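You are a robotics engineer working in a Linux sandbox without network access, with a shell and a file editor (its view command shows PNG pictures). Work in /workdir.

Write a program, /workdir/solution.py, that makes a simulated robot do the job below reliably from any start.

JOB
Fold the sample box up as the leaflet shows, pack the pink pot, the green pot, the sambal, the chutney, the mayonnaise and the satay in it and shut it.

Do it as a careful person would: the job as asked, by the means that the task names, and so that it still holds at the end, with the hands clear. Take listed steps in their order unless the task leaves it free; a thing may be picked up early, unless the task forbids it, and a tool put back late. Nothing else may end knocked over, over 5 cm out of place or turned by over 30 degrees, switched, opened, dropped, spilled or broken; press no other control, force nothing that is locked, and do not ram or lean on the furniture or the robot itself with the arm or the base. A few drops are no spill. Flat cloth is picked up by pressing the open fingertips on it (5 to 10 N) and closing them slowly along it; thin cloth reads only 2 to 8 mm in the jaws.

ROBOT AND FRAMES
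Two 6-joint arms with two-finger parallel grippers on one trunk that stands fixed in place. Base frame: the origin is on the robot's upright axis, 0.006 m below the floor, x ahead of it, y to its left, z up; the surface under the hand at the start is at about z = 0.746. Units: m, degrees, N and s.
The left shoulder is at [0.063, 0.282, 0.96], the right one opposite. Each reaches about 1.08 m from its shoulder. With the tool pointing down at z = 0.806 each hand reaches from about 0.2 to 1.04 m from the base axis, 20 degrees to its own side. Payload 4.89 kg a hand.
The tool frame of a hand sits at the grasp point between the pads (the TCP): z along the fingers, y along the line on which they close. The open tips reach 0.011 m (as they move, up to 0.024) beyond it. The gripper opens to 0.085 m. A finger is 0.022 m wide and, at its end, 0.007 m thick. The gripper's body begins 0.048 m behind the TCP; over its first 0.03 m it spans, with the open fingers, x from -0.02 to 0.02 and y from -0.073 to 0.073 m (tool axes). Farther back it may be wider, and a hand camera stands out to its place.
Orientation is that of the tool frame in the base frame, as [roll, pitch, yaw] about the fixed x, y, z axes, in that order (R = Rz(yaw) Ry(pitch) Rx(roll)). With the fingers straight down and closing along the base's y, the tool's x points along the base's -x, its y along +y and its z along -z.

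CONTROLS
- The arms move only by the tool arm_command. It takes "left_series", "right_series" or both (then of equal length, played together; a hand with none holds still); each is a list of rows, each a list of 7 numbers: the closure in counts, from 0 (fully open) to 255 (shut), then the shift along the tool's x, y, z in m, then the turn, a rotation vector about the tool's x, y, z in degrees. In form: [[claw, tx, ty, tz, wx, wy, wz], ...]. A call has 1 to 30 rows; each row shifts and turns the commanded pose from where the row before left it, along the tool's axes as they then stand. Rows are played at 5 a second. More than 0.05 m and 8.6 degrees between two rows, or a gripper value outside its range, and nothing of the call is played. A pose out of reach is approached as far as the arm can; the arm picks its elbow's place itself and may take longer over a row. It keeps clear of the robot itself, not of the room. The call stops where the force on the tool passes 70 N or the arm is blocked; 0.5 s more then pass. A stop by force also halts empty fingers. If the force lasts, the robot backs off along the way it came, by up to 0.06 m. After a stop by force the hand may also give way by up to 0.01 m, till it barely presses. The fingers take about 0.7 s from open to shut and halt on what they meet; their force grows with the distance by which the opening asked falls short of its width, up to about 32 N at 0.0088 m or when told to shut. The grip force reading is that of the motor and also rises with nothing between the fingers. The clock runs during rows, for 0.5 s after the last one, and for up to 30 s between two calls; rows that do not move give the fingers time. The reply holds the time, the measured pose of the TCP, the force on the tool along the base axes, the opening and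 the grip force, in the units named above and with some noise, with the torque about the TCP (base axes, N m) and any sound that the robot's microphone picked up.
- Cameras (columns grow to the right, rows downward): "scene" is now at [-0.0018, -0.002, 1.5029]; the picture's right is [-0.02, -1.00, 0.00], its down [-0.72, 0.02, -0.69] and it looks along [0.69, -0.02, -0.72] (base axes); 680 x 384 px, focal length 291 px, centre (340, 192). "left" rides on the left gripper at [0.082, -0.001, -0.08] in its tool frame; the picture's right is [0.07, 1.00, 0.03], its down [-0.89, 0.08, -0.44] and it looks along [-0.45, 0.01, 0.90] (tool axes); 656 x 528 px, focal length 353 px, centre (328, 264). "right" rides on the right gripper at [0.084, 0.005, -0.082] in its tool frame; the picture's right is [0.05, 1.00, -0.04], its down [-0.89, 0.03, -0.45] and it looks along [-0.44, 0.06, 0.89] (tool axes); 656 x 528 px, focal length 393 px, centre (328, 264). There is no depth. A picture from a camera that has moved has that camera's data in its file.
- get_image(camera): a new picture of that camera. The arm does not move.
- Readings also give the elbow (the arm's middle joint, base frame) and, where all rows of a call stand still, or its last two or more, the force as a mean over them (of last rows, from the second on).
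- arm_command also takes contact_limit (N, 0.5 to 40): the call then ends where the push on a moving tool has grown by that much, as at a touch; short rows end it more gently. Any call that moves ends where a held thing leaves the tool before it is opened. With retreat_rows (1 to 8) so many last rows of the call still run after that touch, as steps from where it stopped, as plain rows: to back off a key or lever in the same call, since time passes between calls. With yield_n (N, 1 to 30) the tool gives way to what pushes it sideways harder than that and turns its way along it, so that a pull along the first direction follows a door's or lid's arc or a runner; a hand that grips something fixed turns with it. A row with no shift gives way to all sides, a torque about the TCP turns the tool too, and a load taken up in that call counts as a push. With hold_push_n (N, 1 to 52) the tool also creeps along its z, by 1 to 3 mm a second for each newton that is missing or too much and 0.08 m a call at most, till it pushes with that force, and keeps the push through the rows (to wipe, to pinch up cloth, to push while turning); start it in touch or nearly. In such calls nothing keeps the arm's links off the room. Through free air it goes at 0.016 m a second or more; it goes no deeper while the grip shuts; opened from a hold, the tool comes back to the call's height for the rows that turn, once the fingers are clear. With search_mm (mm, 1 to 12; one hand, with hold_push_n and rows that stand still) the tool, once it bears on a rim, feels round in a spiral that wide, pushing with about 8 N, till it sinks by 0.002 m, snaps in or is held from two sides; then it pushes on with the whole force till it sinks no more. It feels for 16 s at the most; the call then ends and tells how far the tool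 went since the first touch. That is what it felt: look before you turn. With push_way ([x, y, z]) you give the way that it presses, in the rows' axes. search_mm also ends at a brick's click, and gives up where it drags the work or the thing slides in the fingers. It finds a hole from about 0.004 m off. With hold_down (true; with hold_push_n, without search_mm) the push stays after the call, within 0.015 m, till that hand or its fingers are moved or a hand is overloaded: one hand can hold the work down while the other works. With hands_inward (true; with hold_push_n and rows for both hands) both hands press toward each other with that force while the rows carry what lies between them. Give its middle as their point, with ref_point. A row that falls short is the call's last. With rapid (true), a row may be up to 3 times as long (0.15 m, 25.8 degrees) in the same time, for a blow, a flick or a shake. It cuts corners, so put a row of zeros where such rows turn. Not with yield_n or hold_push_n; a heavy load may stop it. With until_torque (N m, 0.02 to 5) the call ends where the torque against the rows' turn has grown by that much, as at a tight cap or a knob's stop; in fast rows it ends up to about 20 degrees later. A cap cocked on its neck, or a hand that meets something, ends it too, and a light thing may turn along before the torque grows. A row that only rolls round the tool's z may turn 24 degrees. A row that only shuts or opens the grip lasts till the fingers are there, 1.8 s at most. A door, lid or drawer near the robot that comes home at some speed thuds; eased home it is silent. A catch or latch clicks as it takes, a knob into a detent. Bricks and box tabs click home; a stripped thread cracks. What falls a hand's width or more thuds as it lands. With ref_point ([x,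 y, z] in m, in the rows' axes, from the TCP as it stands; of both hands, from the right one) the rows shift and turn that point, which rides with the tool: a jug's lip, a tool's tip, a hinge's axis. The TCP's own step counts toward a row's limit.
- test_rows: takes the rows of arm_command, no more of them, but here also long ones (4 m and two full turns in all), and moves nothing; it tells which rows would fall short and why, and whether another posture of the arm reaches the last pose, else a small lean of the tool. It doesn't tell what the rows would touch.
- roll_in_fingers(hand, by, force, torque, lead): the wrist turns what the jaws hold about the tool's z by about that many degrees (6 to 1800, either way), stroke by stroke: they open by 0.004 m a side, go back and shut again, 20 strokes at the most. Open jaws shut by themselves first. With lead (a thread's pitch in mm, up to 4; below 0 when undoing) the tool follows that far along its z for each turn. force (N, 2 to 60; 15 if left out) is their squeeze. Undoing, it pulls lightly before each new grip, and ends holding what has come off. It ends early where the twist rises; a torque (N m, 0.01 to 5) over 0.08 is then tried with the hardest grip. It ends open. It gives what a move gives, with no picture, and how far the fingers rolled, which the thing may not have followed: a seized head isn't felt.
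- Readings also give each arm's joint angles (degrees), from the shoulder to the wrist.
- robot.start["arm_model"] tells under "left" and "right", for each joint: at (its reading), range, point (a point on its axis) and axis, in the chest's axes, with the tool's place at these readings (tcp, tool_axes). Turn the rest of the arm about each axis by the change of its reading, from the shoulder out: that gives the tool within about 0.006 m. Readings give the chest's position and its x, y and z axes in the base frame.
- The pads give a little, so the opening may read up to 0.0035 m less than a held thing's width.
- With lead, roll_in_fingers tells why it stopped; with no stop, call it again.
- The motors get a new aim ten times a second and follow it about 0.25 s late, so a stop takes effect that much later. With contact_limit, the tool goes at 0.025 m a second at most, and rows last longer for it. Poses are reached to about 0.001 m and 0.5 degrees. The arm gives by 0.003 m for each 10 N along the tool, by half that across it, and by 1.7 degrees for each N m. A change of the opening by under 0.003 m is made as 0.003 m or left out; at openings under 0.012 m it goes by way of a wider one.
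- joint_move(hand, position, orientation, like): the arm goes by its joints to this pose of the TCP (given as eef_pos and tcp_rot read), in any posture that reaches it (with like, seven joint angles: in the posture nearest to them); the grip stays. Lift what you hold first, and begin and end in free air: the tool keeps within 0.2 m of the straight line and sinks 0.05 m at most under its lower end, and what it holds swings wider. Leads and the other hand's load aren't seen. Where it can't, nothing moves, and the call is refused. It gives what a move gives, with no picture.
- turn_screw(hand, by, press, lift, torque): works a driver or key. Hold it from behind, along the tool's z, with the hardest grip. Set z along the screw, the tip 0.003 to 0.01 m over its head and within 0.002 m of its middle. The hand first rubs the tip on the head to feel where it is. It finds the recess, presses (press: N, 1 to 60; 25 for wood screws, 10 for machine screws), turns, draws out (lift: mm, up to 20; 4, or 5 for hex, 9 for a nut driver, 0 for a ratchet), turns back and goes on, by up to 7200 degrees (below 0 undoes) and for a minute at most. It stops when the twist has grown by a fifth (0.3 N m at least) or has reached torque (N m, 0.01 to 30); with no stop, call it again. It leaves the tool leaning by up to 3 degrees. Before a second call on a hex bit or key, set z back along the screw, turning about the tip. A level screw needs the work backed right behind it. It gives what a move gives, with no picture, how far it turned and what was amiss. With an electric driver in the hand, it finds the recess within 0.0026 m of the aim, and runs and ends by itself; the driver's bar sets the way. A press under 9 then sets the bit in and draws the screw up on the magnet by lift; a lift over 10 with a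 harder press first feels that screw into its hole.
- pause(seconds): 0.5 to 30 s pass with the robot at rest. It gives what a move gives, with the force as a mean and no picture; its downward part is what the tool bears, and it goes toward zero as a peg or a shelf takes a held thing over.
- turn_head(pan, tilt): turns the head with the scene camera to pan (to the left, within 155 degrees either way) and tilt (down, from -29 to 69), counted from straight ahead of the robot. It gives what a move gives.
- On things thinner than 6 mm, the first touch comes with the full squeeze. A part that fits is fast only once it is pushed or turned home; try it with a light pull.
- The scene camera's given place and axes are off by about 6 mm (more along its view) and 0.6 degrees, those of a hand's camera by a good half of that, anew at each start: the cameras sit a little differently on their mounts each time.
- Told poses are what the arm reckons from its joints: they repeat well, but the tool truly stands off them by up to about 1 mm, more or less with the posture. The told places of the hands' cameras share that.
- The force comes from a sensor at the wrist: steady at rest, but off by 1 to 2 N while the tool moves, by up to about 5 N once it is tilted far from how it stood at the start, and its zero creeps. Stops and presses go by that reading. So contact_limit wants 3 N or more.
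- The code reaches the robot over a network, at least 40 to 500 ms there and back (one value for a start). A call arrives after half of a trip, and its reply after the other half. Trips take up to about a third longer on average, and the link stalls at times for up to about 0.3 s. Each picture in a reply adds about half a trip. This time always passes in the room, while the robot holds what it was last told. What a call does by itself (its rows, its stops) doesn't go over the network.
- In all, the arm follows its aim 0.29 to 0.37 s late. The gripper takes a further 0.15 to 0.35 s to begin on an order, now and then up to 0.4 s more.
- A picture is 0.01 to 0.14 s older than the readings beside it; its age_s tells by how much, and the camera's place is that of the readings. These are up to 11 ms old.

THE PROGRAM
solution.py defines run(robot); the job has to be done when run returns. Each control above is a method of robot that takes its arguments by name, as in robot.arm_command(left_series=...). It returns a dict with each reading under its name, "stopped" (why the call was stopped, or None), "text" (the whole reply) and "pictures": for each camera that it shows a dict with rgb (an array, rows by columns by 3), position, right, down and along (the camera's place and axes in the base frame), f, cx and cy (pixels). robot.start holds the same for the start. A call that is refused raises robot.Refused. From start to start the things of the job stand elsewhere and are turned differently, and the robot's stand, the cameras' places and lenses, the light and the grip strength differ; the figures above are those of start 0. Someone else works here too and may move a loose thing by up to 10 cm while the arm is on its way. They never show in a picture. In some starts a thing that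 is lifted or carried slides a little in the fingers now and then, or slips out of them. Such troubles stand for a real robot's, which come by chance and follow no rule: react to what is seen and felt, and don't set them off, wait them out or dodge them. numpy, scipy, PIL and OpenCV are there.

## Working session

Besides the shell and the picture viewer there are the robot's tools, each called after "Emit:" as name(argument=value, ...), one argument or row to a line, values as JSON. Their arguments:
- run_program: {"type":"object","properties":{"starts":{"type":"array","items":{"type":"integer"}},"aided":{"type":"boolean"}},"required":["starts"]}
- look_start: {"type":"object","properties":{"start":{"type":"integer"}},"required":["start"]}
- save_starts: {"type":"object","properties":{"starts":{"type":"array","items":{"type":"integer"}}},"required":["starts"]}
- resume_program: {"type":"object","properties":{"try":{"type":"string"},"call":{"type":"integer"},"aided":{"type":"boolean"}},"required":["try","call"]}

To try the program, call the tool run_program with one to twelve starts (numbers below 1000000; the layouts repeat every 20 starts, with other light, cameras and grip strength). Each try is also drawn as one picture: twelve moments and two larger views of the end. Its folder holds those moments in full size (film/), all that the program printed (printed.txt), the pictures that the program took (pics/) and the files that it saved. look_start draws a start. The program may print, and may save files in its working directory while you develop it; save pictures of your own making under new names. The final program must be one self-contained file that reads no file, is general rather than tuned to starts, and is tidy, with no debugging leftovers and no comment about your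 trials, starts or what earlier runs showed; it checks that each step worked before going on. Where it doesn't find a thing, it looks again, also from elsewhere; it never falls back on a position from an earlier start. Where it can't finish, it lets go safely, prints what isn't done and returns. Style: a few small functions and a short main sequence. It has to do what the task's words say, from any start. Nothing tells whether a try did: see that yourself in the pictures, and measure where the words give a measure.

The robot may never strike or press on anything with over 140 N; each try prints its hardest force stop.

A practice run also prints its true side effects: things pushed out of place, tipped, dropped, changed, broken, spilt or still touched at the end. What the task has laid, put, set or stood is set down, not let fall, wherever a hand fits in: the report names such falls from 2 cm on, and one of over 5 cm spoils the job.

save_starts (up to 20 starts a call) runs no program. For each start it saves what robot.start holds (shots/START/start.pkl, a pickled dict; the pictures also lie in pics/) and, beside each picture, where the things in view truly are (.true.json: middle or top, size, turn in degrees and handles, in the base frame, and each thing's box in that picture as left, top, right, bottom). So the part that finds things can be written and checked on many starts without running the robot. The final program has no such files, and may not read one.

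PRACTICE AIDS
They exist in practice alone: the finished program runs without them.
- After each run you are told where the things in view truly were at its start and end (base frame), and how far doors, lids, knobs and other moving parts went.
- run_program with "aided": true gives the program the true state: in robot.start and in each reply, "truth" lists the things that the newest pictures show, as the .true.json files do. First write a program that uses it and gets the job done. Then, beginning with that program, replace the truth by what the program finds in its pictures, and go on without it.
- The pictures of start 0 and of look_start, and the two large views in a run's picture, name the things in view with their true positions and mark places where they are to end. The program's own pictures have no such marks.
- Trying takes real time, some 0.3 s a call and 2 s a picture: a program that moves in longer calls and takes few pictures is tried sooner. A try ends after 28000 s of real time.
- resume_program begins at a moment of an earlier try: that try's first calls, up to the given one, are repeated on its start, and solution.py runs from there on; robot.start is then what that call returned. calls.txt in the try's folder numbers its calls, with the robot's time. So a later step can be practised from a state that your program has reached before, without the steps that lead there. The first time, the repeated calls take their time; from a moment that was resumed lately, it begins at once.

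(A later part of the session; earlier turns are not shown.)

View /workdir/v/all0.png

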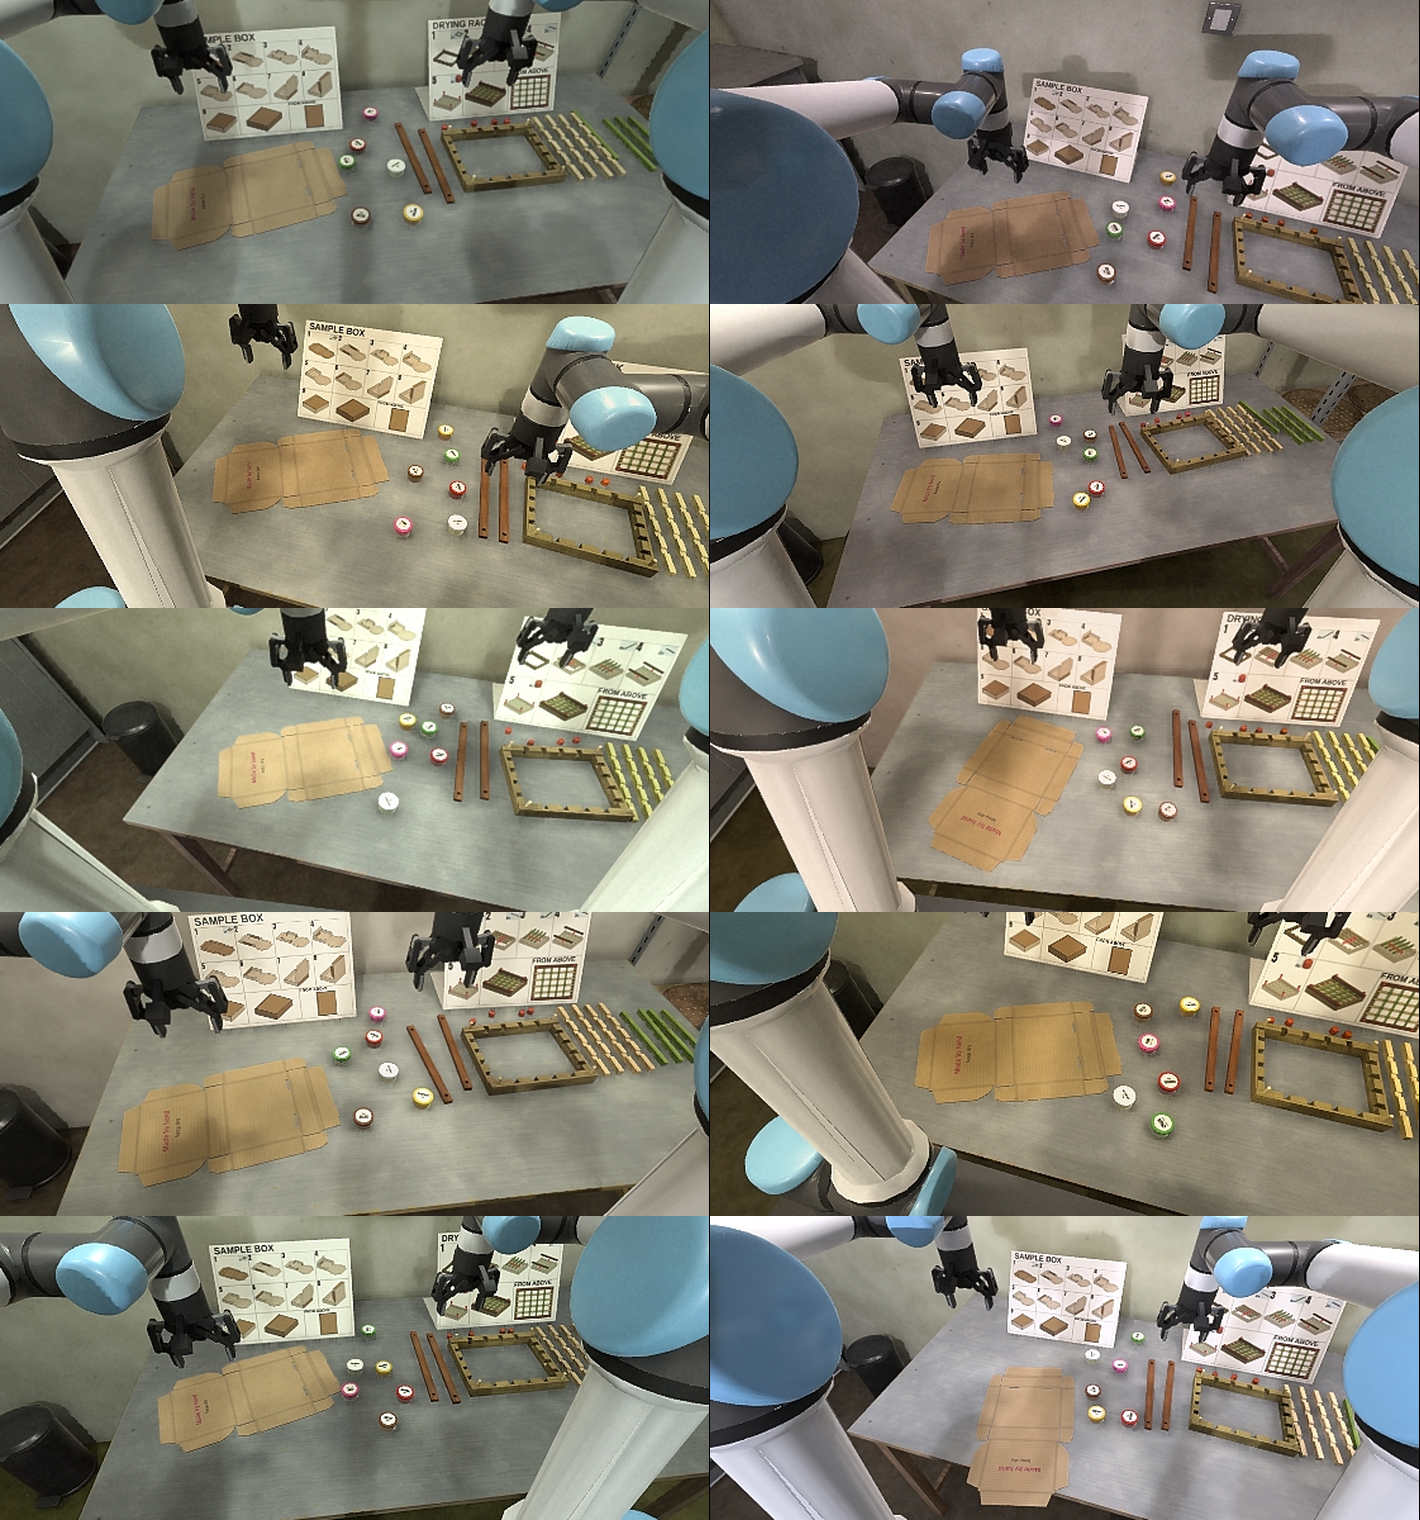

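View /workdir/v/all1.png

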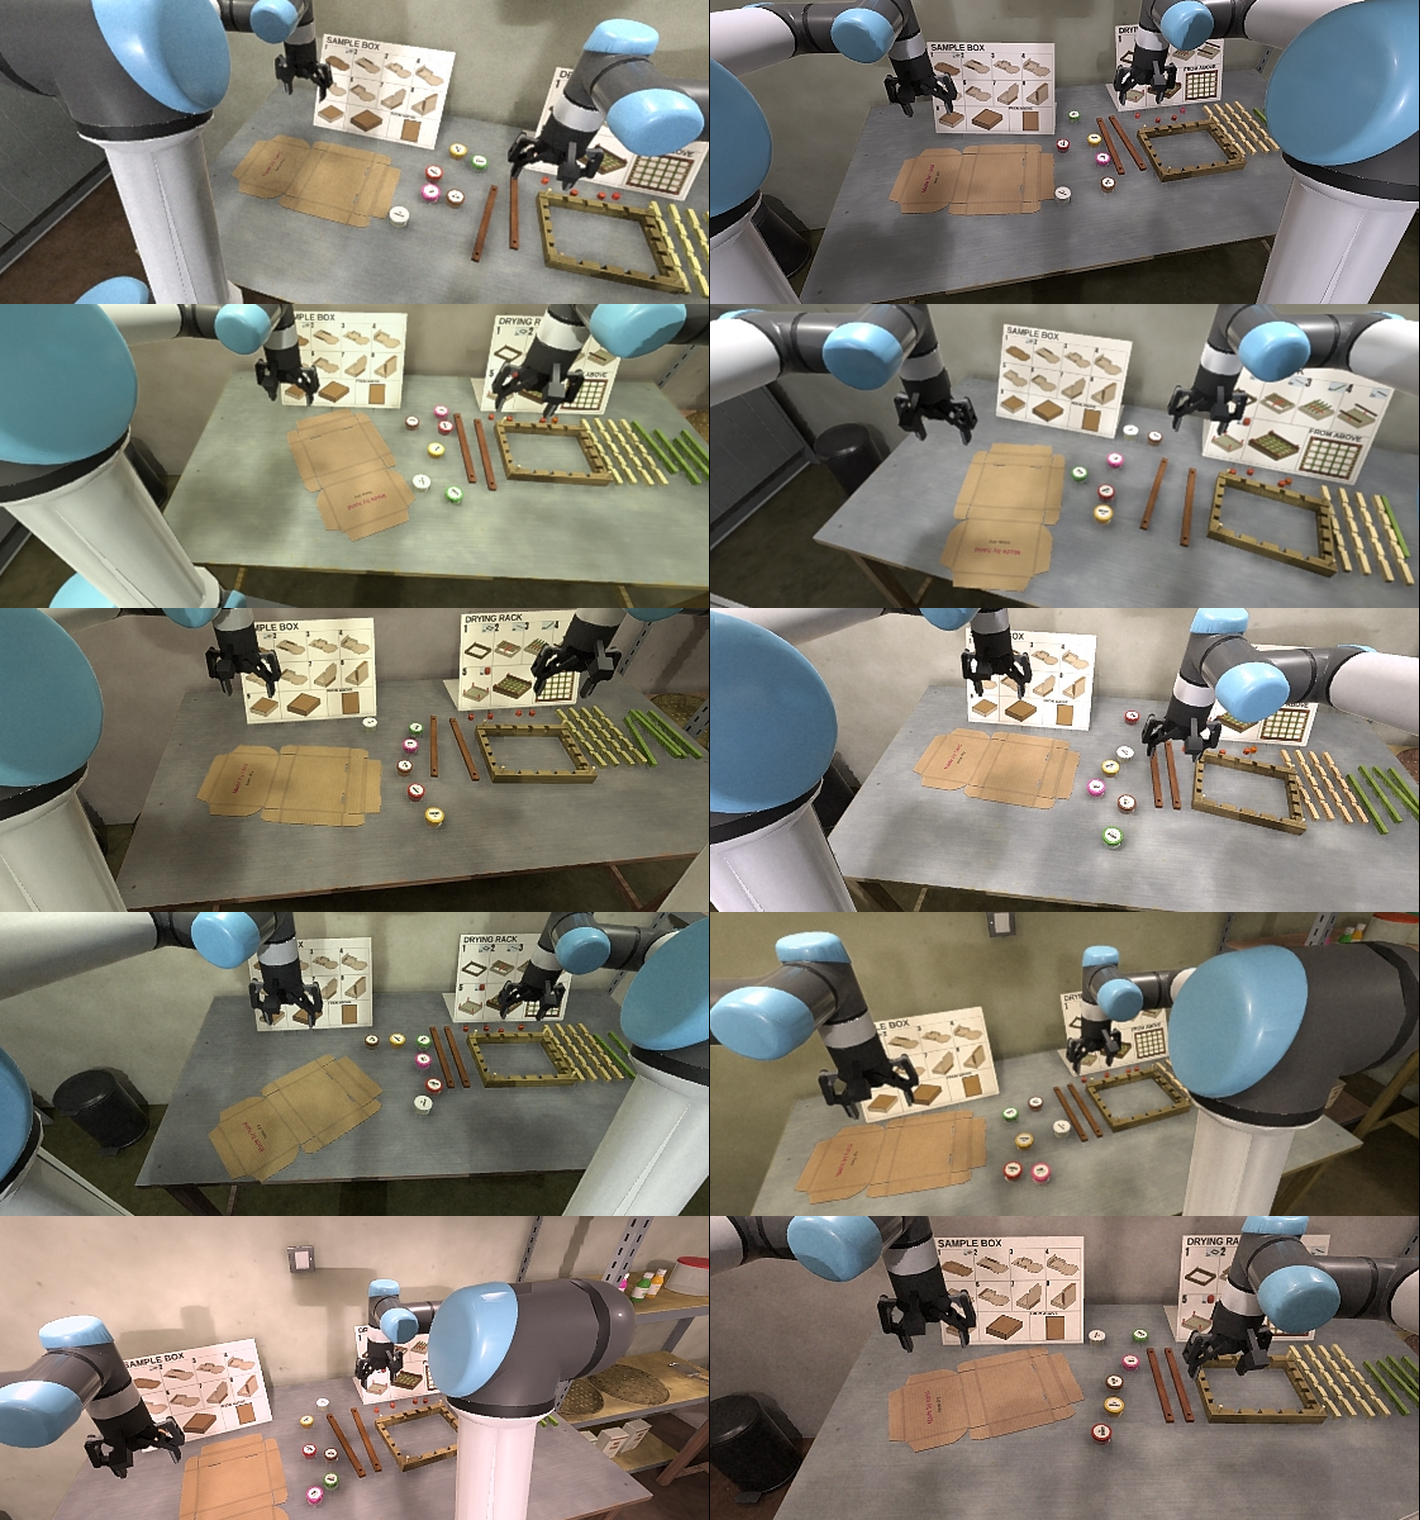

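```bash
cd /workdir && grep -oE "^    [a-z ]+ \{" /tmp/a.txt | sort | uniq -c; grep -E "pink pot" /tmp/a.txt; awk '/START 9/,/START 11/' /tmp/a.txt
```

```text
     20     chutney {
     20     green pot {
      1     leaflet {
     20     mayonnaise {
      7     peg cap {
     20     pink pot {
      9     rack frame {
     20     sambal {
     16     sample box back wall {
      6     sample box front wall {
      2     sample box inner wall {
     20     sample box inside {
     12     sample box left back ear {
      2     sample box left front ear {
      7     sample box left lid wing {
     11     sample box left side {
      2     sample box lid flap {
     12     sample box lid {
     12     sample box right back ear {
      4     sample box right front ear {
      9     sample box right lid wing {
     10     sample box right side {
      3     sample box wall top {
     20     sample box {
     20     satay {
     16     top rail {
    pink pot {'centre': [0.946, -0.086, 0.761], 'size': [0.049, 0.049, 0.028], 'yaw': -31.0, 'foot_top_z': [0.746, 0.775]}
    pink pot {'centre': [0.768, -0.058, 0.763], 'size': [0.051, 0.051, 0.032], 'yaw': -50.0, 'foot_top_z': [0.747, 0.779]}
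    pink pot {'centre': [0.518, 0.046, 0.753], 'size': [0.044, 0.044, 0.032], 'yaw': -111.0, 'foot_top_z': [0.737, 0.769]}
    pink pot {'centre': [0.977, -0.02, 0.763], 'size': [0.05, 0.05, 0.03], 'yaw': 19.0, 'foot_top_z': [0.747, 0.778]}
    pink pot {'centre': [0.63, -0.042, 0.765], 'size': [0.051, 0.051, 0.031], 'yaw': 127.0, 'foot_top_z': [0.75, 0.78]}
    pink pot {'centre': [0.684, -0.029, 0.758], 'size': [0.045, 0.045, 0.03], 'yaw': -136.0, 'foot_top_z': [0.743, 0.773]}
    pink pot {'centre': [0.85, -0.188, 0.752], 'size': [0.048, 0.048, 0.03], 'yaw': -179.0, 'foot_top_z': [0.737, 0.767]}
    pink pot {'centre': [0.573, -0.024, 0.749], 'size': [0.049, 0.049, 0.03], 'yaw': -4.0, 'foot_top_z': [0.734, 0.764]}
    pink pot {'centre': [0.635, -0.137, 0.765], 'size': [0.048, 0.048, 0.03], 'yaw': 96.0, 'foot_top_z': [0.75, 0.779]}
    pink pot {'centre': [0.775, -0.099, 0.751], 'size': [0.051, 0.051, 0.031], 'yaw': 98.0, 'foot_top_z': [0.735, 0.766]}
    pink pot {'centre': [0.64, 0.012, 0.756], 'size': [0.051, 0.051, 0.031], 'yaw': 134.0, 'foot_top_z': [0.74, 0.771]}
    pink pot {'centre': [0.724, -0.188, 0.747], 'size': [0.045, 0.045, 0.028], 'yaw': -114.0, 'foot_top_z': [0.733, 0.761]}
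    pink pot {'centre': [0.888, -0.088, 0.752], 'size': [0.047, 0.047, 0.028], 'yaw': -72.0, 'foot_top_z': [0.738, 0.766]}
    pink pot {'centre': [0.762, -0.037, 0.759], 'size': [0.047, 0.047, 0.03], 'yaw': 158.0, 'foot_top_z': [0.744, 0.774]}
    pink pot {'centre': [0.822, -0.095, 0.763], 'size': [0.045, 0.045, 0.029], 'yaw': -72.0, 'foot_top_z': [0.748, 0.777]}
    pink pot {'centre': [0.623, -0.031, 0.759], 'size': [0.051, 0.051, 0.029], 'yaw': 102.0, 'foot_top_z': [0.745, 0.774]}
    pink pot {'centre': [0.73, -0.15, 0.749], 'size': [0.051, 0.051, 0.032], 'yaw': 20.0, 'foot_top_z': [0.734, 0.765]}
    pink pot {'centre': [0.527, -0.193, 0.763], 'size': [0.051, 0.051, 0.029], 'yaw': -92.0, 'foot_top_z': [0.749, 0.778]}
    pink pot {'centre': [0.533, -0.148, 0.751], 'size': [0.045, 0.045, 0.029], 'yaw': -63.0, 'foot_top_z': [0.737, 0.766]}
    pink pot {'centre': [0.772, -0.301, 0.759], 'size': [0.048, 0.048, 0.029], 'yaw': 90.0, 'foot_top_z': [0.745, 0.774]}
START 9
    sample box {'centre': [0.585, 0.188, 0.737], 'size': [0.203, 0.163, 0.003], 'yaw': 94.0, 'foot_top_z': [0.735, 0.738]}
    pink pot {'centre': [0.775, -0.099, 0.751], 'size': [0.051, 0.051, 0.031], 'yaw': 98.0, 'foot_top_z': [0.735, 0.766]}
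    sample box inside {'top': [0.583, 0.188, 0.738], 'size': [0.176, 0.126], 'yaw': 94.0}
    green pot {'centre': [0.936, -0.169, 0.751], 'size': [0.051, 0.051, 0.031], 'yaw': -15.0, 'foot_top_z': [0.735, 0.766]}
    sambal {'centre': [0.555, -0.123, 0.751], 'size': [0.051, 0.051, 0.031], 'yaw': 173.0, 'foot_top_z': [0.735, 0.766]}
    chutney {'centre': [0.56, -0.026, 0.751], 'size': [0.051, 0.051, 0.031], 'yaw': -95.0, 'foot_top_z': [0.735, 0.766]}
    mayonnaise {'centre': [0.816, -0.003, 0.751], 'size': [0.051, 0.051, 0.031], 'yaw': -1.0, 'foot_top_z': [0.735, 0.766]}
    satay {'centre': [0.648, -0.011, 0.751], 'size': [0.051, 0.051, 0.031], 'yaw': -173.0, 'foot_top_z': [0.735, 0.766]}
    top rail {'centre': [0.683, -0.257, 0.741], 'size': [0.3, 0.021, 0.011], 'yaw': -11.0, 'foot_top_z': [0.735, 0.747]}
    peg cap {'centre': [0.777, -0.422, 0.743], 'size': [0.018, 0.018, 0.016], 'yaw': 98.0, 'foot_top_z': [0.735, 0.751]}
    sample box right front ear {'centre': [0.682, 0.318, 0.737], 'handles': [[0.703, 0.315, 0.737]], 'axis': [0.07, -1.0, 0.0], 'pivot': [0.654, 0.317, 0.737], 'now': -0.0, 'shut_open': [90.0, 0.0]}
    sample box right side {'centre': [0.576, 0.311, 0.737], 'axis': [1.0, 0.07, 0.0], 'pivot': [0.578, 0.289, 0.737], 'now': 0.0, 'shut_open': [90.0, 0.0]}
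    rack frame {'centre': [0.62, -0.46, 0.763], 'size': [0.28, 0.22, 0.056], 'yaw': -104.0, 'foot_top_z': [0.735, 0.791]}
    sample box front wall {'centre': [0.688, 0.195, 0.737], 'axis': [0.07, -1.0, 0.0], 'pivot': [0.666, 0.193, 0.737], 'now': -0.0, 'shut_open': [90.0, 0.0]}
START 10
    sample box {'centre': [0.626, 0.285, 0.742], 'size': [0.203, 0.163, 0.003], 'yaw': 0.0, 'foot_top_z': [0.74, 0.743]}
    pink pot {'centre': [0.64, 0.012, 0.756], 'size': [0.051, 0.051, 0.031], 'yaw': 134.0, 'foot_top_z': [0.74, 0.771]}
    sample box inside {'top': [0.626, 0.286, 0.743], 'size': [0.176, 0.126], 'yaw': 0.0}
    green pot {'centre': [0.804, -0.11, 0.756], 'size': [0.051, 0.051, 0.031], 'yaw': 94.0, 'foot_top_z': [0.74, 0.771]}
    sambal {'centre': [0.718, 0.014, 0.756], 'size': [0.051, 0.051, 0.031], 'yaw': 57.0, 'foot_top_z': [0.74, 0.771]}
    chutney {'centre': [0.837, -0.043, 0.756], 'size': [0.051, 0.051, 0.031], 'yaw': 19.0, 'foot_top_z': [0.74, 0.771]}
    mayonnaise {'centre': [0.536, 0.079, 0.756], 'size': [0.051, 0.051, 0.031], 'yaw': 83.0, 'foot_top_z': [0.74, 0.771]}
    satay {'centre': [0.642, -0.055, 0.756], 'size': [0.051, 0.051, 0.031], 'yaw': 85.0, 'foot_top_z': [0.74, 0.771]}
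    sample box back wall {'centre': [0.626, 0.388, 0.742], 'axis': [1.0, 0.0, 0.0], 'pivot': [0.626, 0.366, 0.742], 'now': -0.0, 'shut_open': [90.0, 0.0]}
    sample box right back ear {'centre': [0.749, 0.387, 0.742], 'handles': [[0.745, 0.405, 0.742]], 'axis': [1.0, 0.0, 0.0], 'pivot': [0.75, 0.363, 0.742], 'now': 0.0, 'shut_open': [90.0, 0.0]}
    top rail {'centre': [0.668, -0.215, 0.747], 'size': [0.261, 0.019, 0.013], 'yaw': 0.0, 'foot_top_z': [0.74, 0.753]}
    sample box lid {'centre': [0.626, 0.486, 0.742], 'axis': [1.0, 0.0, 0.0], 'pivot': [0.626, 0.409, 0.742], 'now': 0.0, 'shut_open': [90.0, 0.0]}
    sample box right side {'centre': [0.749, 0.285, 0.742], 'axis': [0.0, -1.0, 0.0], 'pivot': [0.727, 0.285, 0.742], 'now': 0.0, 'shut_open': [90.0, 0.0]}
    sample box right lid wing {'centre': [0.74, 0.489, 0.742], 'handles': [[0.75, 0.498, 0.742]], 'axis': [0.0, -1.0, 0.0], 'pivot': [0.723, 0.486, 0.742], 'now': 0.0, 'shut_open': [90.0, 0.0]}
    sample box left back ear {'centre': [0.503, 0.388, 0.742], 'handles': [[0.512, 0.406, 0.742]], 'axis': [1.0, 0.0, 0.0], 'pivot': [0.502, 0.363, 0.742], 'now': 0.0, 'shut_open': [90.0, 0.0]}
START 11
```

```bash
cd /workdir && grep -E "leaflet|inner wall|wall top|lid flap|left front" -B0 /tmp/a.txt; grep -nE "START|leaflet|inner wall|wall top|lid flap|left front" /tmp/a.txt | cut -c1-40 | grep -B1 -v START | grep START
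cat > lib.py <<'E'
import numpy as np, pickle
from scipy.spatial.transform import Rotation as Rot
def rpy(a): return Rot.from_euler('xyz',a,degrees=True).as_matrix()
def unit(v):
    v=np.asarray(v,float); return v/np.linalg.norm(v)
def frame(z,x):
    z=unit(z); x=np.asarray(x,float); x=unit(x-z*(x@z)); return np.column_stack([x,np.cross(z,x),z])
class Bot:
    def __init__(s,robot):
        s.r=robot; s.last=robot.start
        s.p={h:np.array(s.last[h+'_eef_pos']) for h in('left','right')}
        s.R={h:rpy(s.last[h+'_tcp_rot']) for h in('left','right')}
        s.g={h:0 for h in('left','right')}
    def rows(s,h,p,R,g=None,step=0.04,turn=8):
        p0,R0=s.p[h],s.R[h]; g=s.g[h] if g is None else g
        w=Rot.from_matrix(R0.T@R).as_rotvec(); d=np.array(p)-p0
        n=int(max(1,np.ceil(np.linalg.norm(d)/step),np.ceil(np.degrees(np.linalg.norm(w))/turn)))
        out=[]
        for i in range(n):
            Ri=R0@Rot.from_rotvec(w*i/n).as_matrix()
            out.append([float(g)]+list(map(float,Ri.T@d/n))+list(map(float,np.degrees(w/n))))
        s.p[h],s.R[h],s.g[h]=np.array(p,float),R,g
        return out
    def go(s,h,p,R=None,g=None,step=0.04,turn=8,**k):
        R=s.R[h] if R is None else R
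        rows=s.rows(h,p,R,g,step,turn)
        for i in range(0,len(rows),30):
            s.last=s.r.arm_command(**{h+'_series':rows[i:i+30]},**k)
            if s.last['stopped']:
                print('STOP',s.last['stopped'])
                s.p[h]=np.array(s.last[h+'_eef_pos']); s.R[h]=rpy(s.last[h+'_tcp_rot']); break
        return s.last
E
cat > solution.py <<'E'
import sys,os
print(os.getcwd(), os.listdir('.'), __file__)
E
cat lib.py >> solution.py
cat >> solution.py <<'E'
def run(robot):
    b=Bot(robot)
    print([m for m in dir(robot) if not m.startswith('_')])
    # leaflet
    t=np.radians(25)
    r=b.go('left',[0.78,0.24,0.97],frame([np.sin(t),0,-np.cos(t)],[-1,0,0]))
    print(r['text']); print(r.keys(), r['pictures'].keys())
    robot.get_image(camera='left')
    t=np.radians(50)
    r=b.go('left',[0.78,0.24,1.05],frame([np.sin(t),0,-np.cos(t)],[-1,0,0]))
    robot.get_image(camera='left')
    for y in (0.33,0.15):
      for z in (1.07,0.99):
        r=b.go('left',[0.88,y,z],frame([np.sin(t),0,-np.cos(t)],[-1,0,0]))
        robot.get_image(camera='left')
    t=np.radians(-15)
    for y in (0.42,0.25,0.08):
      for x in (0.63,0.8):
        r=b.go('left',[x-(y-0.19)*0.28,y,0.87],frame([np.sin(t),0,-np.cos(t)],[-1,0,0]))
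        r=robot.get_image(camera='left')
    print(r['text'])
    print(r['truth'])
E
```

```text
    leaflet {'centre': [0.874, 0.166, 0.876], 'size': [0.42, 0.193, 0.265], 'yaw': -95.0, 'foot_top_z': [0.743, 1.009]}
    sample box wall top {'centre': [0.687, 0.158, 0.745], 'axis': [-0.29, -0.96, 0.0], 'pivot': [0.684, 0.159, 0.745], 'now': -0.0, 'shut_open': [90.0, 0.0]}
    sample box inner wall {'centre': [0.71, 0.151, 0.745], 'handles': [[0.723, 0.147, 0.745]], 'axis': [-0.29, -0.96, 0.0], 'pivot': [0.69, 0.157, 0.745], 'now': 0.0, 'shut_open': [90.0, 0.0]}
--
    sample box wall top {'centre': [0.77, 0.285, 0.739], 'axis': [0.57, -0.82, 0.0], 'pivot': [0.767, 0.283, 0.739], 'now': -0.0, 'shut_open': [90.0, 0.0]}
--
    sample box inner wall {'centre': [0.79, 0.299, 0.739], 'handles': [[0.801, 0.306, 0.739]], 'axis': [0.57, -0.82, 0.0], 'pivot': [0.772, 0.287, 0.739], 'now': 0.0, 'shut_open': [90.0, 0.0]}
--
    sample box lid flap {'centre': [0.344, 0.231, 0.745], 'handles': [[0.334, 0.23, 0.745]], 'axis': [-0.06, 1.0, 0.0], 'pivot': [0.361, 0.232, 0.745], 'now': 0.0, 'shut_open': [90.0, 0.0]}
--
    sample box lid flap {'centre': [0.667, 0.455, 0.75], 'handles': [[0.667, 0.465, 0.75]], 'axis': [1.0, 0.02, 0.0], 'pivot': [0.667, 0.438, 0.75], 'now': 0.0, 'shut_open': [90.0, 0.0]}
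--
    sample box left front ear {'centre': [0.568, 0.112, 0.746], 'handles': [[0.575, 0.09, 0.746]], 'axis': [-1.0, 0.1, 0.0], 'pivot': [0.57, 0.139, 0.746], 'now': -0.0, 'shut_open': [90.0, 0.0]}
--
    sample box wall top {'centre': [0.688, 0.077, 0.746], 'axis': [-1.0, 0.1, 0.0], 'pivot': [0.689, 0.081, 0.746], 'now': -0.0, 'shut_open': [90.0, 0.0]}
--
    sample box left front ear {'centre': [0.609, 0.008, 0.75], 'handles': [[0.613, -0.014, 0.75]], 'axis': [-0.98, 0.2, 0.0], 'pivot': [0.613, 0.035, 0.75], 'now': -0.0, 'shut_open': [90.0, 0.0]}
83:START 5
195:START 12
212:START 13
228:START 14
245:START 15
275:START 17
```

Emit:
run_program(
  starts=[0],
  aided=true,
)

```text
start 0: the program ran to its end; ended at 30 s after 24 calls; force stops 0; side effects: none; picture: runs/002_start0/film.png
truly, at the start (base frame, m): sample box middle [0.673, 0.187, 0.748], turned 16.0 degrees; pink pot middle [0.946, -0.086, 0.761], turned -31.0 degrees; sample box inside top [0.673, 0.188, 0.749], turned 16.0 degrees; green pot middle [0.73, -0.007, 0.761], turned 15.0 degrees; sambal middle [0.797, -0.04, 0.761], turned -141.0 degrees; chutney middle [0.545, -0.164, 0.761], turned 158.0 degrees; mayonnaise middle [0.706, -0.141, 0.761], turned -55.0 degrees; satay middle [0.542, -0.036, 0.761], turned 75.0 degrees; sample box back wall middle [0.644, 0.286, 0.748], turned to -0.0 degrees (shut 90.0, open 0.0); sample box right back ear middle [0.763, 0.32, 0.748], turned to 0.0 degrees (shut 90.0, open 0.0); sample box lid middle [0.617, 0.38, 0.748], turned to 0.0 degrees (shut 90.0, open 0.0); sample box right lid wing middle [0.725, 0.414, 0.748], turned to 0.0 degrees (shut 90.0, open 0.0); top rail middle [0.732, -0.256, 0.753], turned 6.0 degrees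; sample box right side middle [0.792, 0.221, 0.748], turned to 0.0 degrees (shut 90.0, open 0.0); sample box left back ear middle [0.527, 0.251, 0.748], turned to 0.0 degrees (shut 90.0, open 0.0); rack frame middle [0.745, -0.443, 0.774], turned -84.0 degrees
truly, at the end (base frame, m): sample box middle [0.673, 0.187, 0.748], turned 16.0 degrees; pink pot middle [0.946, -0.086, 0.761], turned -31.0 degrees; sample box inside top [0.673, 0.188, 0.749], turned 16.0 degrees; green pot middle [0.73, -0.007, 0.761], turned 15.0 degrees; sambal middle [0.797, -0.04, 0.761], turned -141.0 degrees; chutney middle [0.545, -0.164, 0.761], turned 158.0 degrees; mayonnaise middle [0.706, -0.141, 0.761], turned -55.0 degrees; satay middle [0.542, -0.036, 0.761], turned 75.0 degrees; sample box right front ear middle [0.821, 0.12, 0.748], turned to -0.0 degrees (shut 90.0, open 0.0); sample box inner wall middle [0.716, 0.04, 0.748], turned to 0.0 degrees (shut 90.0, open 0.0); sample box wall top middle [0.709, 0.064, 0.748], turned to -0.0 degrees (shut 90.0, open 0.0); sample box front wall middle [0.702, 0.088, 0.748], turned to -0.0 degrees (shut 90.0, open 0.0); sample box right side middle [0.792, 0.221, 0.748], turned to 0.0 degrees (shut 90.0, open 0.0); leaflet middle [0.971, 0.222, 0.879], turned -84.0 degrees; sample box left front ear middle [0.585, 0.051, 0.748], turned to -0.0 degrees (shut 90.0, open 0.0); sample box back wall middle [0.644, 0.286, 0.748], turned to -0.0 degrees (shut 90.0, open 0.0)
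truly, parts that move: sample box back wall turns from 90 (shut) to 0 (open) degrees: -0 at the start, -0 to -0 on the way, -0 at the end; sample box right back ear turns from 90 (shut) to 0 (open) degrees: 0 at the start, 0 to 0 on the way, 0 at the end; sample box lid turns from 90 (shut) to 0 (open) degrees: 0 at the start, 0 to 0 on the way, 0 at the end; sample box right lid wing turns from 90 (shut) to 0 (open) degrees: 0 at the start, 0 to 0 on the way, 0 at the end; sample box right side turns from 90 (shut) to 0 (open) degrees: 0 at the start, 0 to 0 on the way, 0 at the end; sample box left back ear turns from 90 (shut) to 0 (open) degrees: 0 at the start, 0 to 0 on the way, 0 at the end; sample box right front ear turns from 90 (shut) to 0 (open) degrees: -0 at the start, -0 to -0 on the way, -0 at the end; sample box front wall turns from 90 (shut) to 0 (open) degrees: -0 at the start, -0 to -0 on the way, -0 at the end
': [0.946, -0.086, 0.761], 'size': [0.049, 0.049, 0.028], 'yaw': -31.0, 'tilt': 0, 'foot_top_z': [0.746, 0.775]}, {'name': 'sample box inside', 'top': [0.673, 0.188, 0.749], 'size': [0.176, 0.126], 'yaw': 16.0}, {'name': 'green pot', 'centre': [0.73, -0.007, 0.761], 'size': [0.049, 0.049, 0.028], 'yaw': 15.0, 'tilt': 0, 'foot_top_z': [0.746, 0.775]}, {'name': 'sambal', 'centre': [0.797, -0.04, 0.761], 'size': [0.049, 0.049, 0.028], 'yaw': -141.0, 'tilt': 0, 'foot_top_z': [0.746, 0.775]}, {'name': 'chutney', 'centre': [0.545, -0.164, 0.761], 'size': [0.049, 0.049, 0.028], 'yaw': 158.0, 'tilt': 0, 'foot_top_z': [0.746, 0.775]}, {'name': 'mayonnaise', 'centre': [0.706, -0.141, 0.761], 'size': [0.049, 0.049, 0.028], 'yaw': -55.0, 'tilt': 0, 'foot_top_z': [0.746, 0.775]}, {'name': 'satay', 'centre': [0.542, -0.036, 0.761], 'size': [0.049, 0.049, 0.028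], 'yaw': 75.0, 'tilt': 0, 'foot_top_z': [0.746, 0.775]}, {'name': 'sample box right front ear', 'centre': [0.821, 0.12, 0.748], 'handles': [[0.823, 0.099, 0.748]], 'moves': 'turns', 'axis': [-0.96, -0.28, 0.0], 'pivot': [0.814, 0.146, 0.748], 'now': -0.0, 'shut_open': [90.0, 0.0]}, {'name': 'sample box inner wall', 'centre': [0.716, 0.04, 0.748], 'handles': [[0.72, 0.028, 0.748]], 'moves': 'turns', 'axis': [-0.96, -0.28, 0.0], 'pivot': [0.71, 0.061, 0.748], 'now': 0.0, 'shut_open': [90.0, 0.0]}, {'name': 'sample box wall top', 'centre': [0.709, 0.064, 0.748], 'moves': 'turns', 'axis': [-0.96, -0.28, 0.0], 'pivot': [0.708, 0.067, 0.748], 'now': -0.0, 'shut_open': [90.0, 0.0]}, {'name': 'sample box front wall', 'centre': [0.702, 0.088, 0.748], 'moves': 'turns', 'axis': [-0.96, -0.28, 0.0], 'pivot': [0.696, 0.108, 0.748], 'now': -0.0, 'shut_open': [90.0, 0.0]}, {'name': 'sample box right side', 'centre': [0.792, 0.221, 0.748], 'moves': 'turns', 'axis': [0.28, -0.96, 0.0], 'pivot': [0.771, 0.215, 0.748], 'now': 0.0, 'shut_open': [90.0, 0.0]}, {'name': 'leaflet', 'centre': [0.971, 0.222, 0.879], 'size': [0.42, 0.193, 0.265], 'yaw': -84.0, 'tilt': 0, 'foot_top_z': [0.746, 1.012]}, {'name': 'sample box left front ear', 'centre': [0.585, 0.051, 0.748], 'handles': [[0.599, 0.033, 0.748]], 'moves': 'turns', 'axis': [-0.96, -0.28, 0.0], 'pivot': [0.577, 0.077, 0.748], 'now': -0.0, 'shut_open': [90.0, 0.0]}, {'name': 'sample box right back ear', 'centre': [0.763, 0.32, 0.748], 'handles': [[0.753, 0.336, 0.748]], 'moves': 'turns', 'axis': [0.96, 0.28, 0.0], 'pivot': [0.77, 0.296, 0.748], 'now': 0.0, 'shut_open': [90.0, 0.0]}]
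```

```bash
cd /workdir; ls -R runs | head -80; cut -c1-300 runs/002_start0/printed.txt | head -60; cat runs/002_start0/calls.txt | cut -c1-200 | head
```

```text
runs:
002_start0

runs/002_start0:
calls.txt
film
film.png
pics
printed.txt
solution.py

runs/002_start0/film:
00_0s.png
01_6s.png
02_6s.png
03_13s.png
04_13s.png
05_19s.png
06_19s.png
07_24s.png
08_24s.png
09_29s.png
10_29s.png
11_30s.png

runs/002_start0/pics:
000_left.json
000_left.png
000_right.json
000_right.png
000_scene.json
000_scene.png
002_left.json
002_left.png
004_left.json
004_left.png
007_left.json
007_left.png
009_left.json
009_left.png
011_left.json
011_left.png
014_left.json
014_left.png
016_left.json
016_left.png
019_left.json
019_left.png
021_left.json
021_left.png
024_left.json
024_left.png
026_left.json
026_left.png
029_left.json
029_left.png
/workdir/runs/002_start0 ['.link', 'solution.py', 'printed.txt', 'pics'] solution.py
['Refused', 'start']
time_s: 1.6
left_eef_pos: [0.7795, 0.2397, 0.97]
left_tcp_rot: [179.9, 24.8, -180.0]
left_wrist_force: [0.6, 0.1, 1.3]
left_moment: [0.01, 0.14, 0.02]
left_width: 0.0853
left_grip_force: 0.2
left_joint angles: [4.3, 27.4, 0.0, 91.5, 143.6, 91.9, 3.9]
left_elbow: [0.2549, 0.398, 1.3371]
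right_eef_pos: [0.6569, -0.3043, 1.0711]
right_tcp_rot: [-180.0, 0.2, 180.0]
right_wrist_force: [-0.5, 0.3, -0.2]
right_moment: [-0.05, -0.07, 0.02]
right_width: 0.0853
right_grip_force: 0.2
right_joint angles: [-1.8, 14.3, 0.0, 84.4, 98.8, 90.0, -1.7]
right_elbow: [0.1652, -0.4161, 1.372]
left joints allow a turn about the tool's z of: [180.0, -170.0]
chest position: [-0.0001, -0.0001, 0.9599]
chest axes: [[1.0, 0.0, 0.0001], [0.0, 1.0, 0.0], [-0.0001, 0.0, 1.0]]
head pan, tilt: [-1.4, 46.4]
dict_keys(['stopped', 'text', 'time_s', 'left_eef_pos', 'left_tcp_rot', 'left_wrist_force', 'left_moment', 'left_width', 'left_grip_force', 'left_joint angles', 'left_elbow', 'right_eef_pos', 'right_tcp_rot', 'right_wrist_force', 'right_moment', 'right_width', 'right_grip_force', 'right_joint angles
taken
[{'name': 'sample box', 'centre': [0.673, 0.187, 0.748], 'size': [0.203, 0.163, 0.003], 'yaw': 16.0, 'tilt': 0, 'foot_top_z': [0.746, 0.749]}, {'name': 'pink pot', 'centre': [0.946, -0.086, 0.761], 'size': [0.049, 0.049, 0.028], 'yaw': -31.0, 'tilt': 0, 'foot_top_z': [0.746, 0.775]}, {'name': 'sampl
1 1.6 s arm_command
2 1.9 s get_image
3 3.8 s arm_command
4 4.2 s get_image
5 6.1 s arm_command
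6 6.4 s get_image
7 8.1 s arm_command
8 8.4 s get_image
9 10.6 s arm_command
10 10.9 s get_image
```

View /workdir/runs/002_start0/film.png

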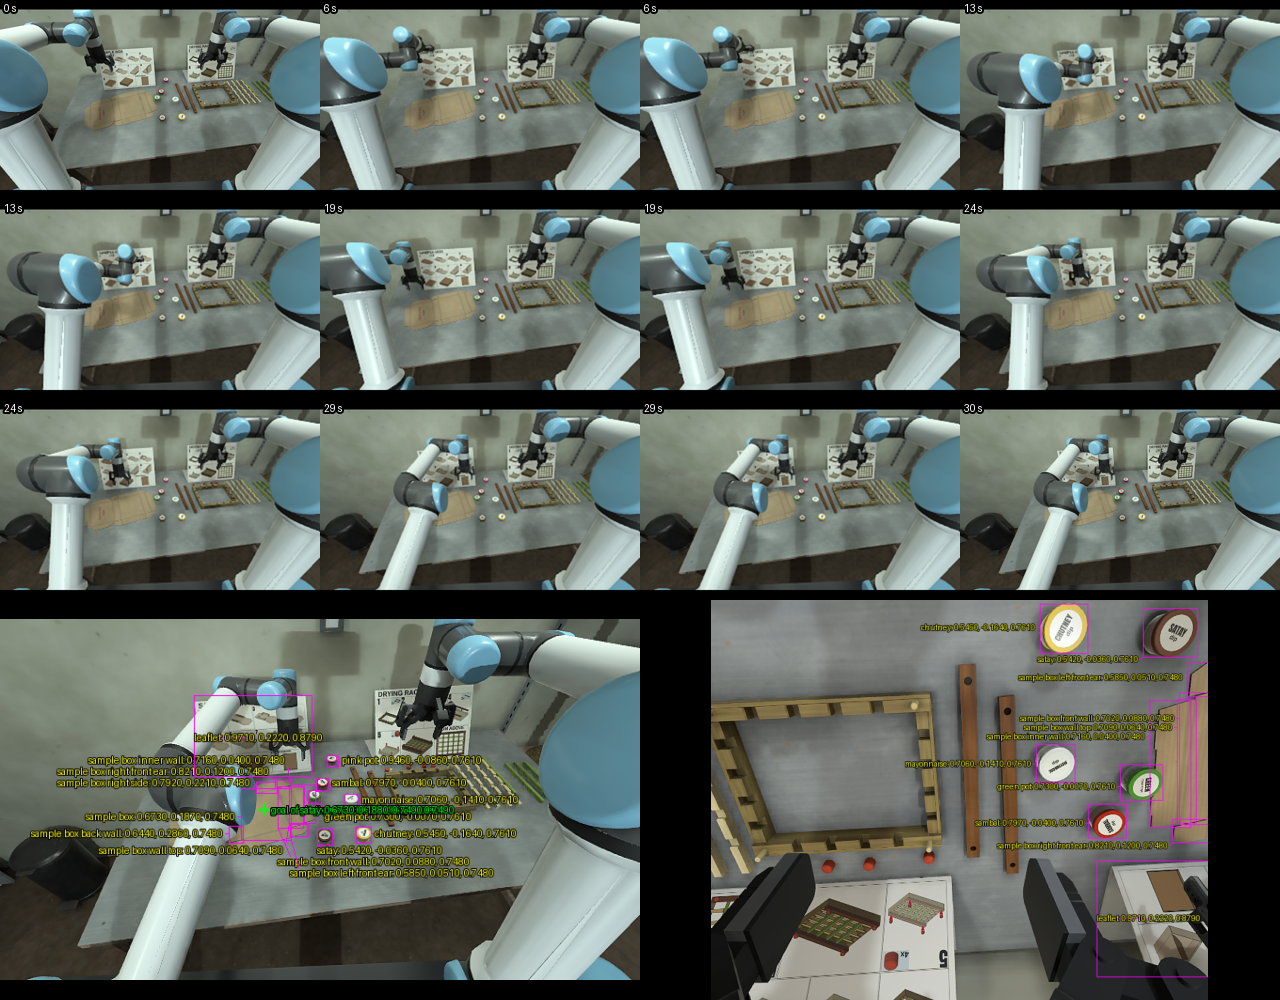

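```bash
cd /workdir && cat > mont.py <<'E'
import sys
from PIL import Image, ImageDraw
def mont(files,out,cols=2,rot=False,scale=1.0):
    ims=[Image.open(f).convert('RGB') for f in files]
    if rot: ims=[i.rotate(180) if i.size[0]==656 else i for i in ims]
    ims=[i.resize((int(i.size[0]*scale),int(i.size[1]*scale)),Image.LANCZOS) for i in ims]
    w=max(i.size[0] for i in ims);h=max(i.size[1] for i in ims)
    W=Image.new('RGB',(w*cols,h*((len(ims)+cols-1)//cols)))
    for k,i in enumerate(ims):
        ImageDraw.Draw(i).text((3,3),files[k].split('/')[-1],fill=(255,255,0))
        W.paste(i,((k%cols)*w,(k//cols)*h))
    W.save(out)
if __name__=='__main__':
    mont(sys.argv[5:],sys.argv[1],int(sys.argv[2]),int(sys.argv[3]),float(sys.argv[4]))
E
P=runs/002_start0/pics; python3 mont.py v/m.png 2 1 1.0 $P/002_left.png $P/004_left.png $P/007_left.png $P/011_left.png $P/009_left.png $P/014_left.png
```

```text
(no output)
```

View /workdir/v/m.png

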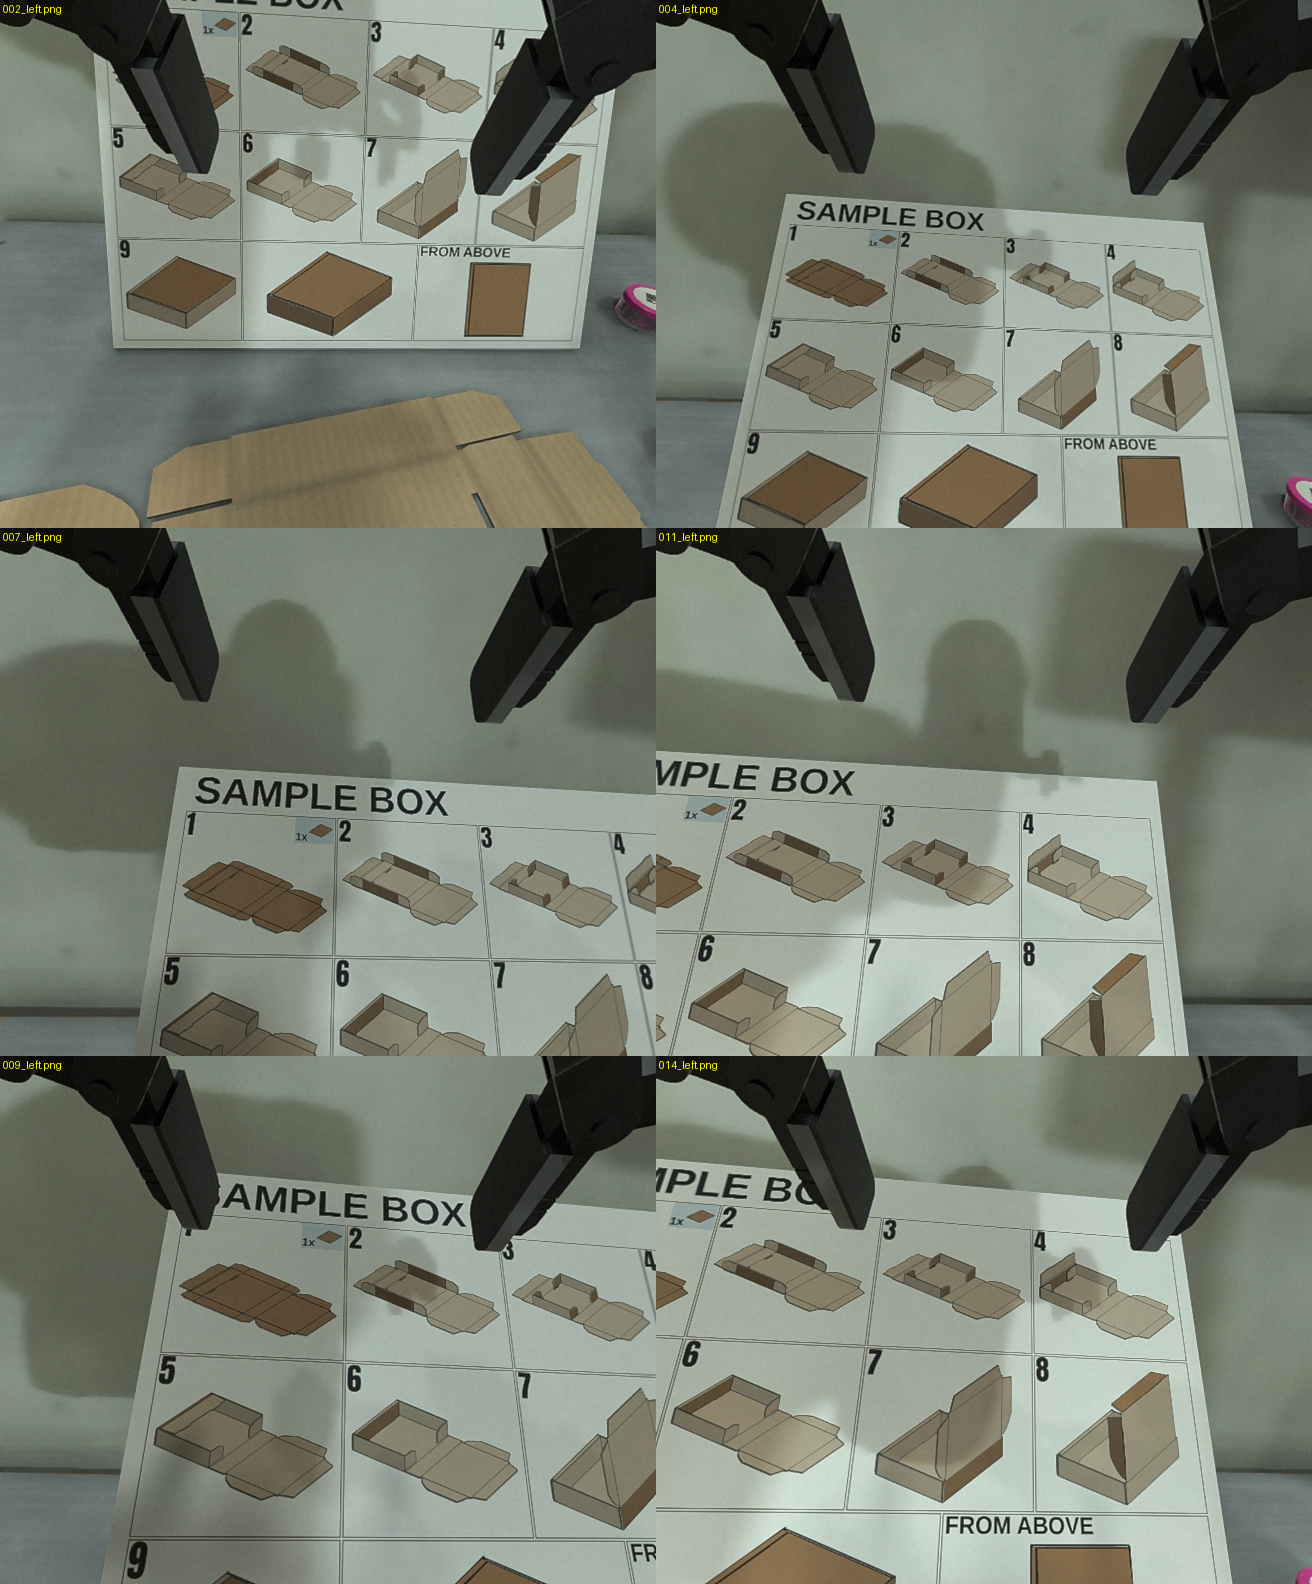

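```bash
cd /workdir && cat > ortho.py <<'E'
import json,numpy as np,cv2
from PIL import Image
def load(f):
    c=json.load(open(f[:-4]+'.json')); c={k:np.array(v) for k,v in c.items()}; c['rgb']=np.array(Image.open(f).convert('RGB')); return c
def proj(c,P):
    d=P-c['position']; z=d@c['along']
    return c['cx']+c['f']*(d@c['right'])/z, c['cy']+c['f']*(d@c['down'])/z
def ortho(c,o,yaw,xr,yr,res):
    a=np.radians(yaw); ex=np.array([np.cos(a),np.sin(a),0]); ey=np.array([-np.sin(a),np.cos(a),0])
    X,Y=np.meshgrid(np.arange(xr[0],xr[1],res),np.arange(yr[1],yr[0],-res))
    P=np.array(o)+X[...,None]*ex+Y[...,None]*ey
    u,v=proj(c,P)
    return cv2.remap(c['rgb'],(u-.5).astype('f'),(v-.5).astype('f'),cv2.INTER_CUBIC)
def grid(im,xr,yr,res,st=0.02):
    im=im.copy()
    for x in np.arange(np.ceil(xr[0]/st)*st,xr[1],st):
        u=int(round((x-xr[0])/res)); cv2.putText(im,'%d'%round(x*1000),(u-12,10),0,0.33,(255,255,0))
        for y in np.arange(np.ceil(yr[0]/st)*st,yr[1],st):
            v=int(round((yr[1]-y)/res)); cv2.circle(im,(u,v),1,(0,0,255),-1)
    for y in np.arange(np.ceil(yr[0]/st)*st,yr[1],st):
        v=int(round((yr[1]-y)/res)); cv2.putText(im,'%d'%round(y*1000),(0,v+3),0,0.33,(255,255,0))
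    return im
E
python3 -c "
from ortho import *
P='runs/002_start0/pics/'
o=[0.673,0.187,0.749]
r=0.0003
def f(n,xr,yr): return grid(ortho(load(P+n+'_left.png'),o,16.1,xr,yr,r),xr,yr,r)[:666,:566]
a=np.hstack([f('016',(-.16,.01),(.13,.33)),f('019',(-.01,.16),(.13,.33))])
b=np.hstack([f('021',(-.16,.01),(-.02,.18)),f('024',(-.01,.16),(-.02,.18))])
c=np.hstack([f('026',(-.16,.01),(-.19,.01)),f('029',(-.01,.16),(-.19,.01))])
Image.fromarray(np.vstack([a,b[100:450],c[150:]])).save('v/m.png')
"
```

```text
(no output)
```

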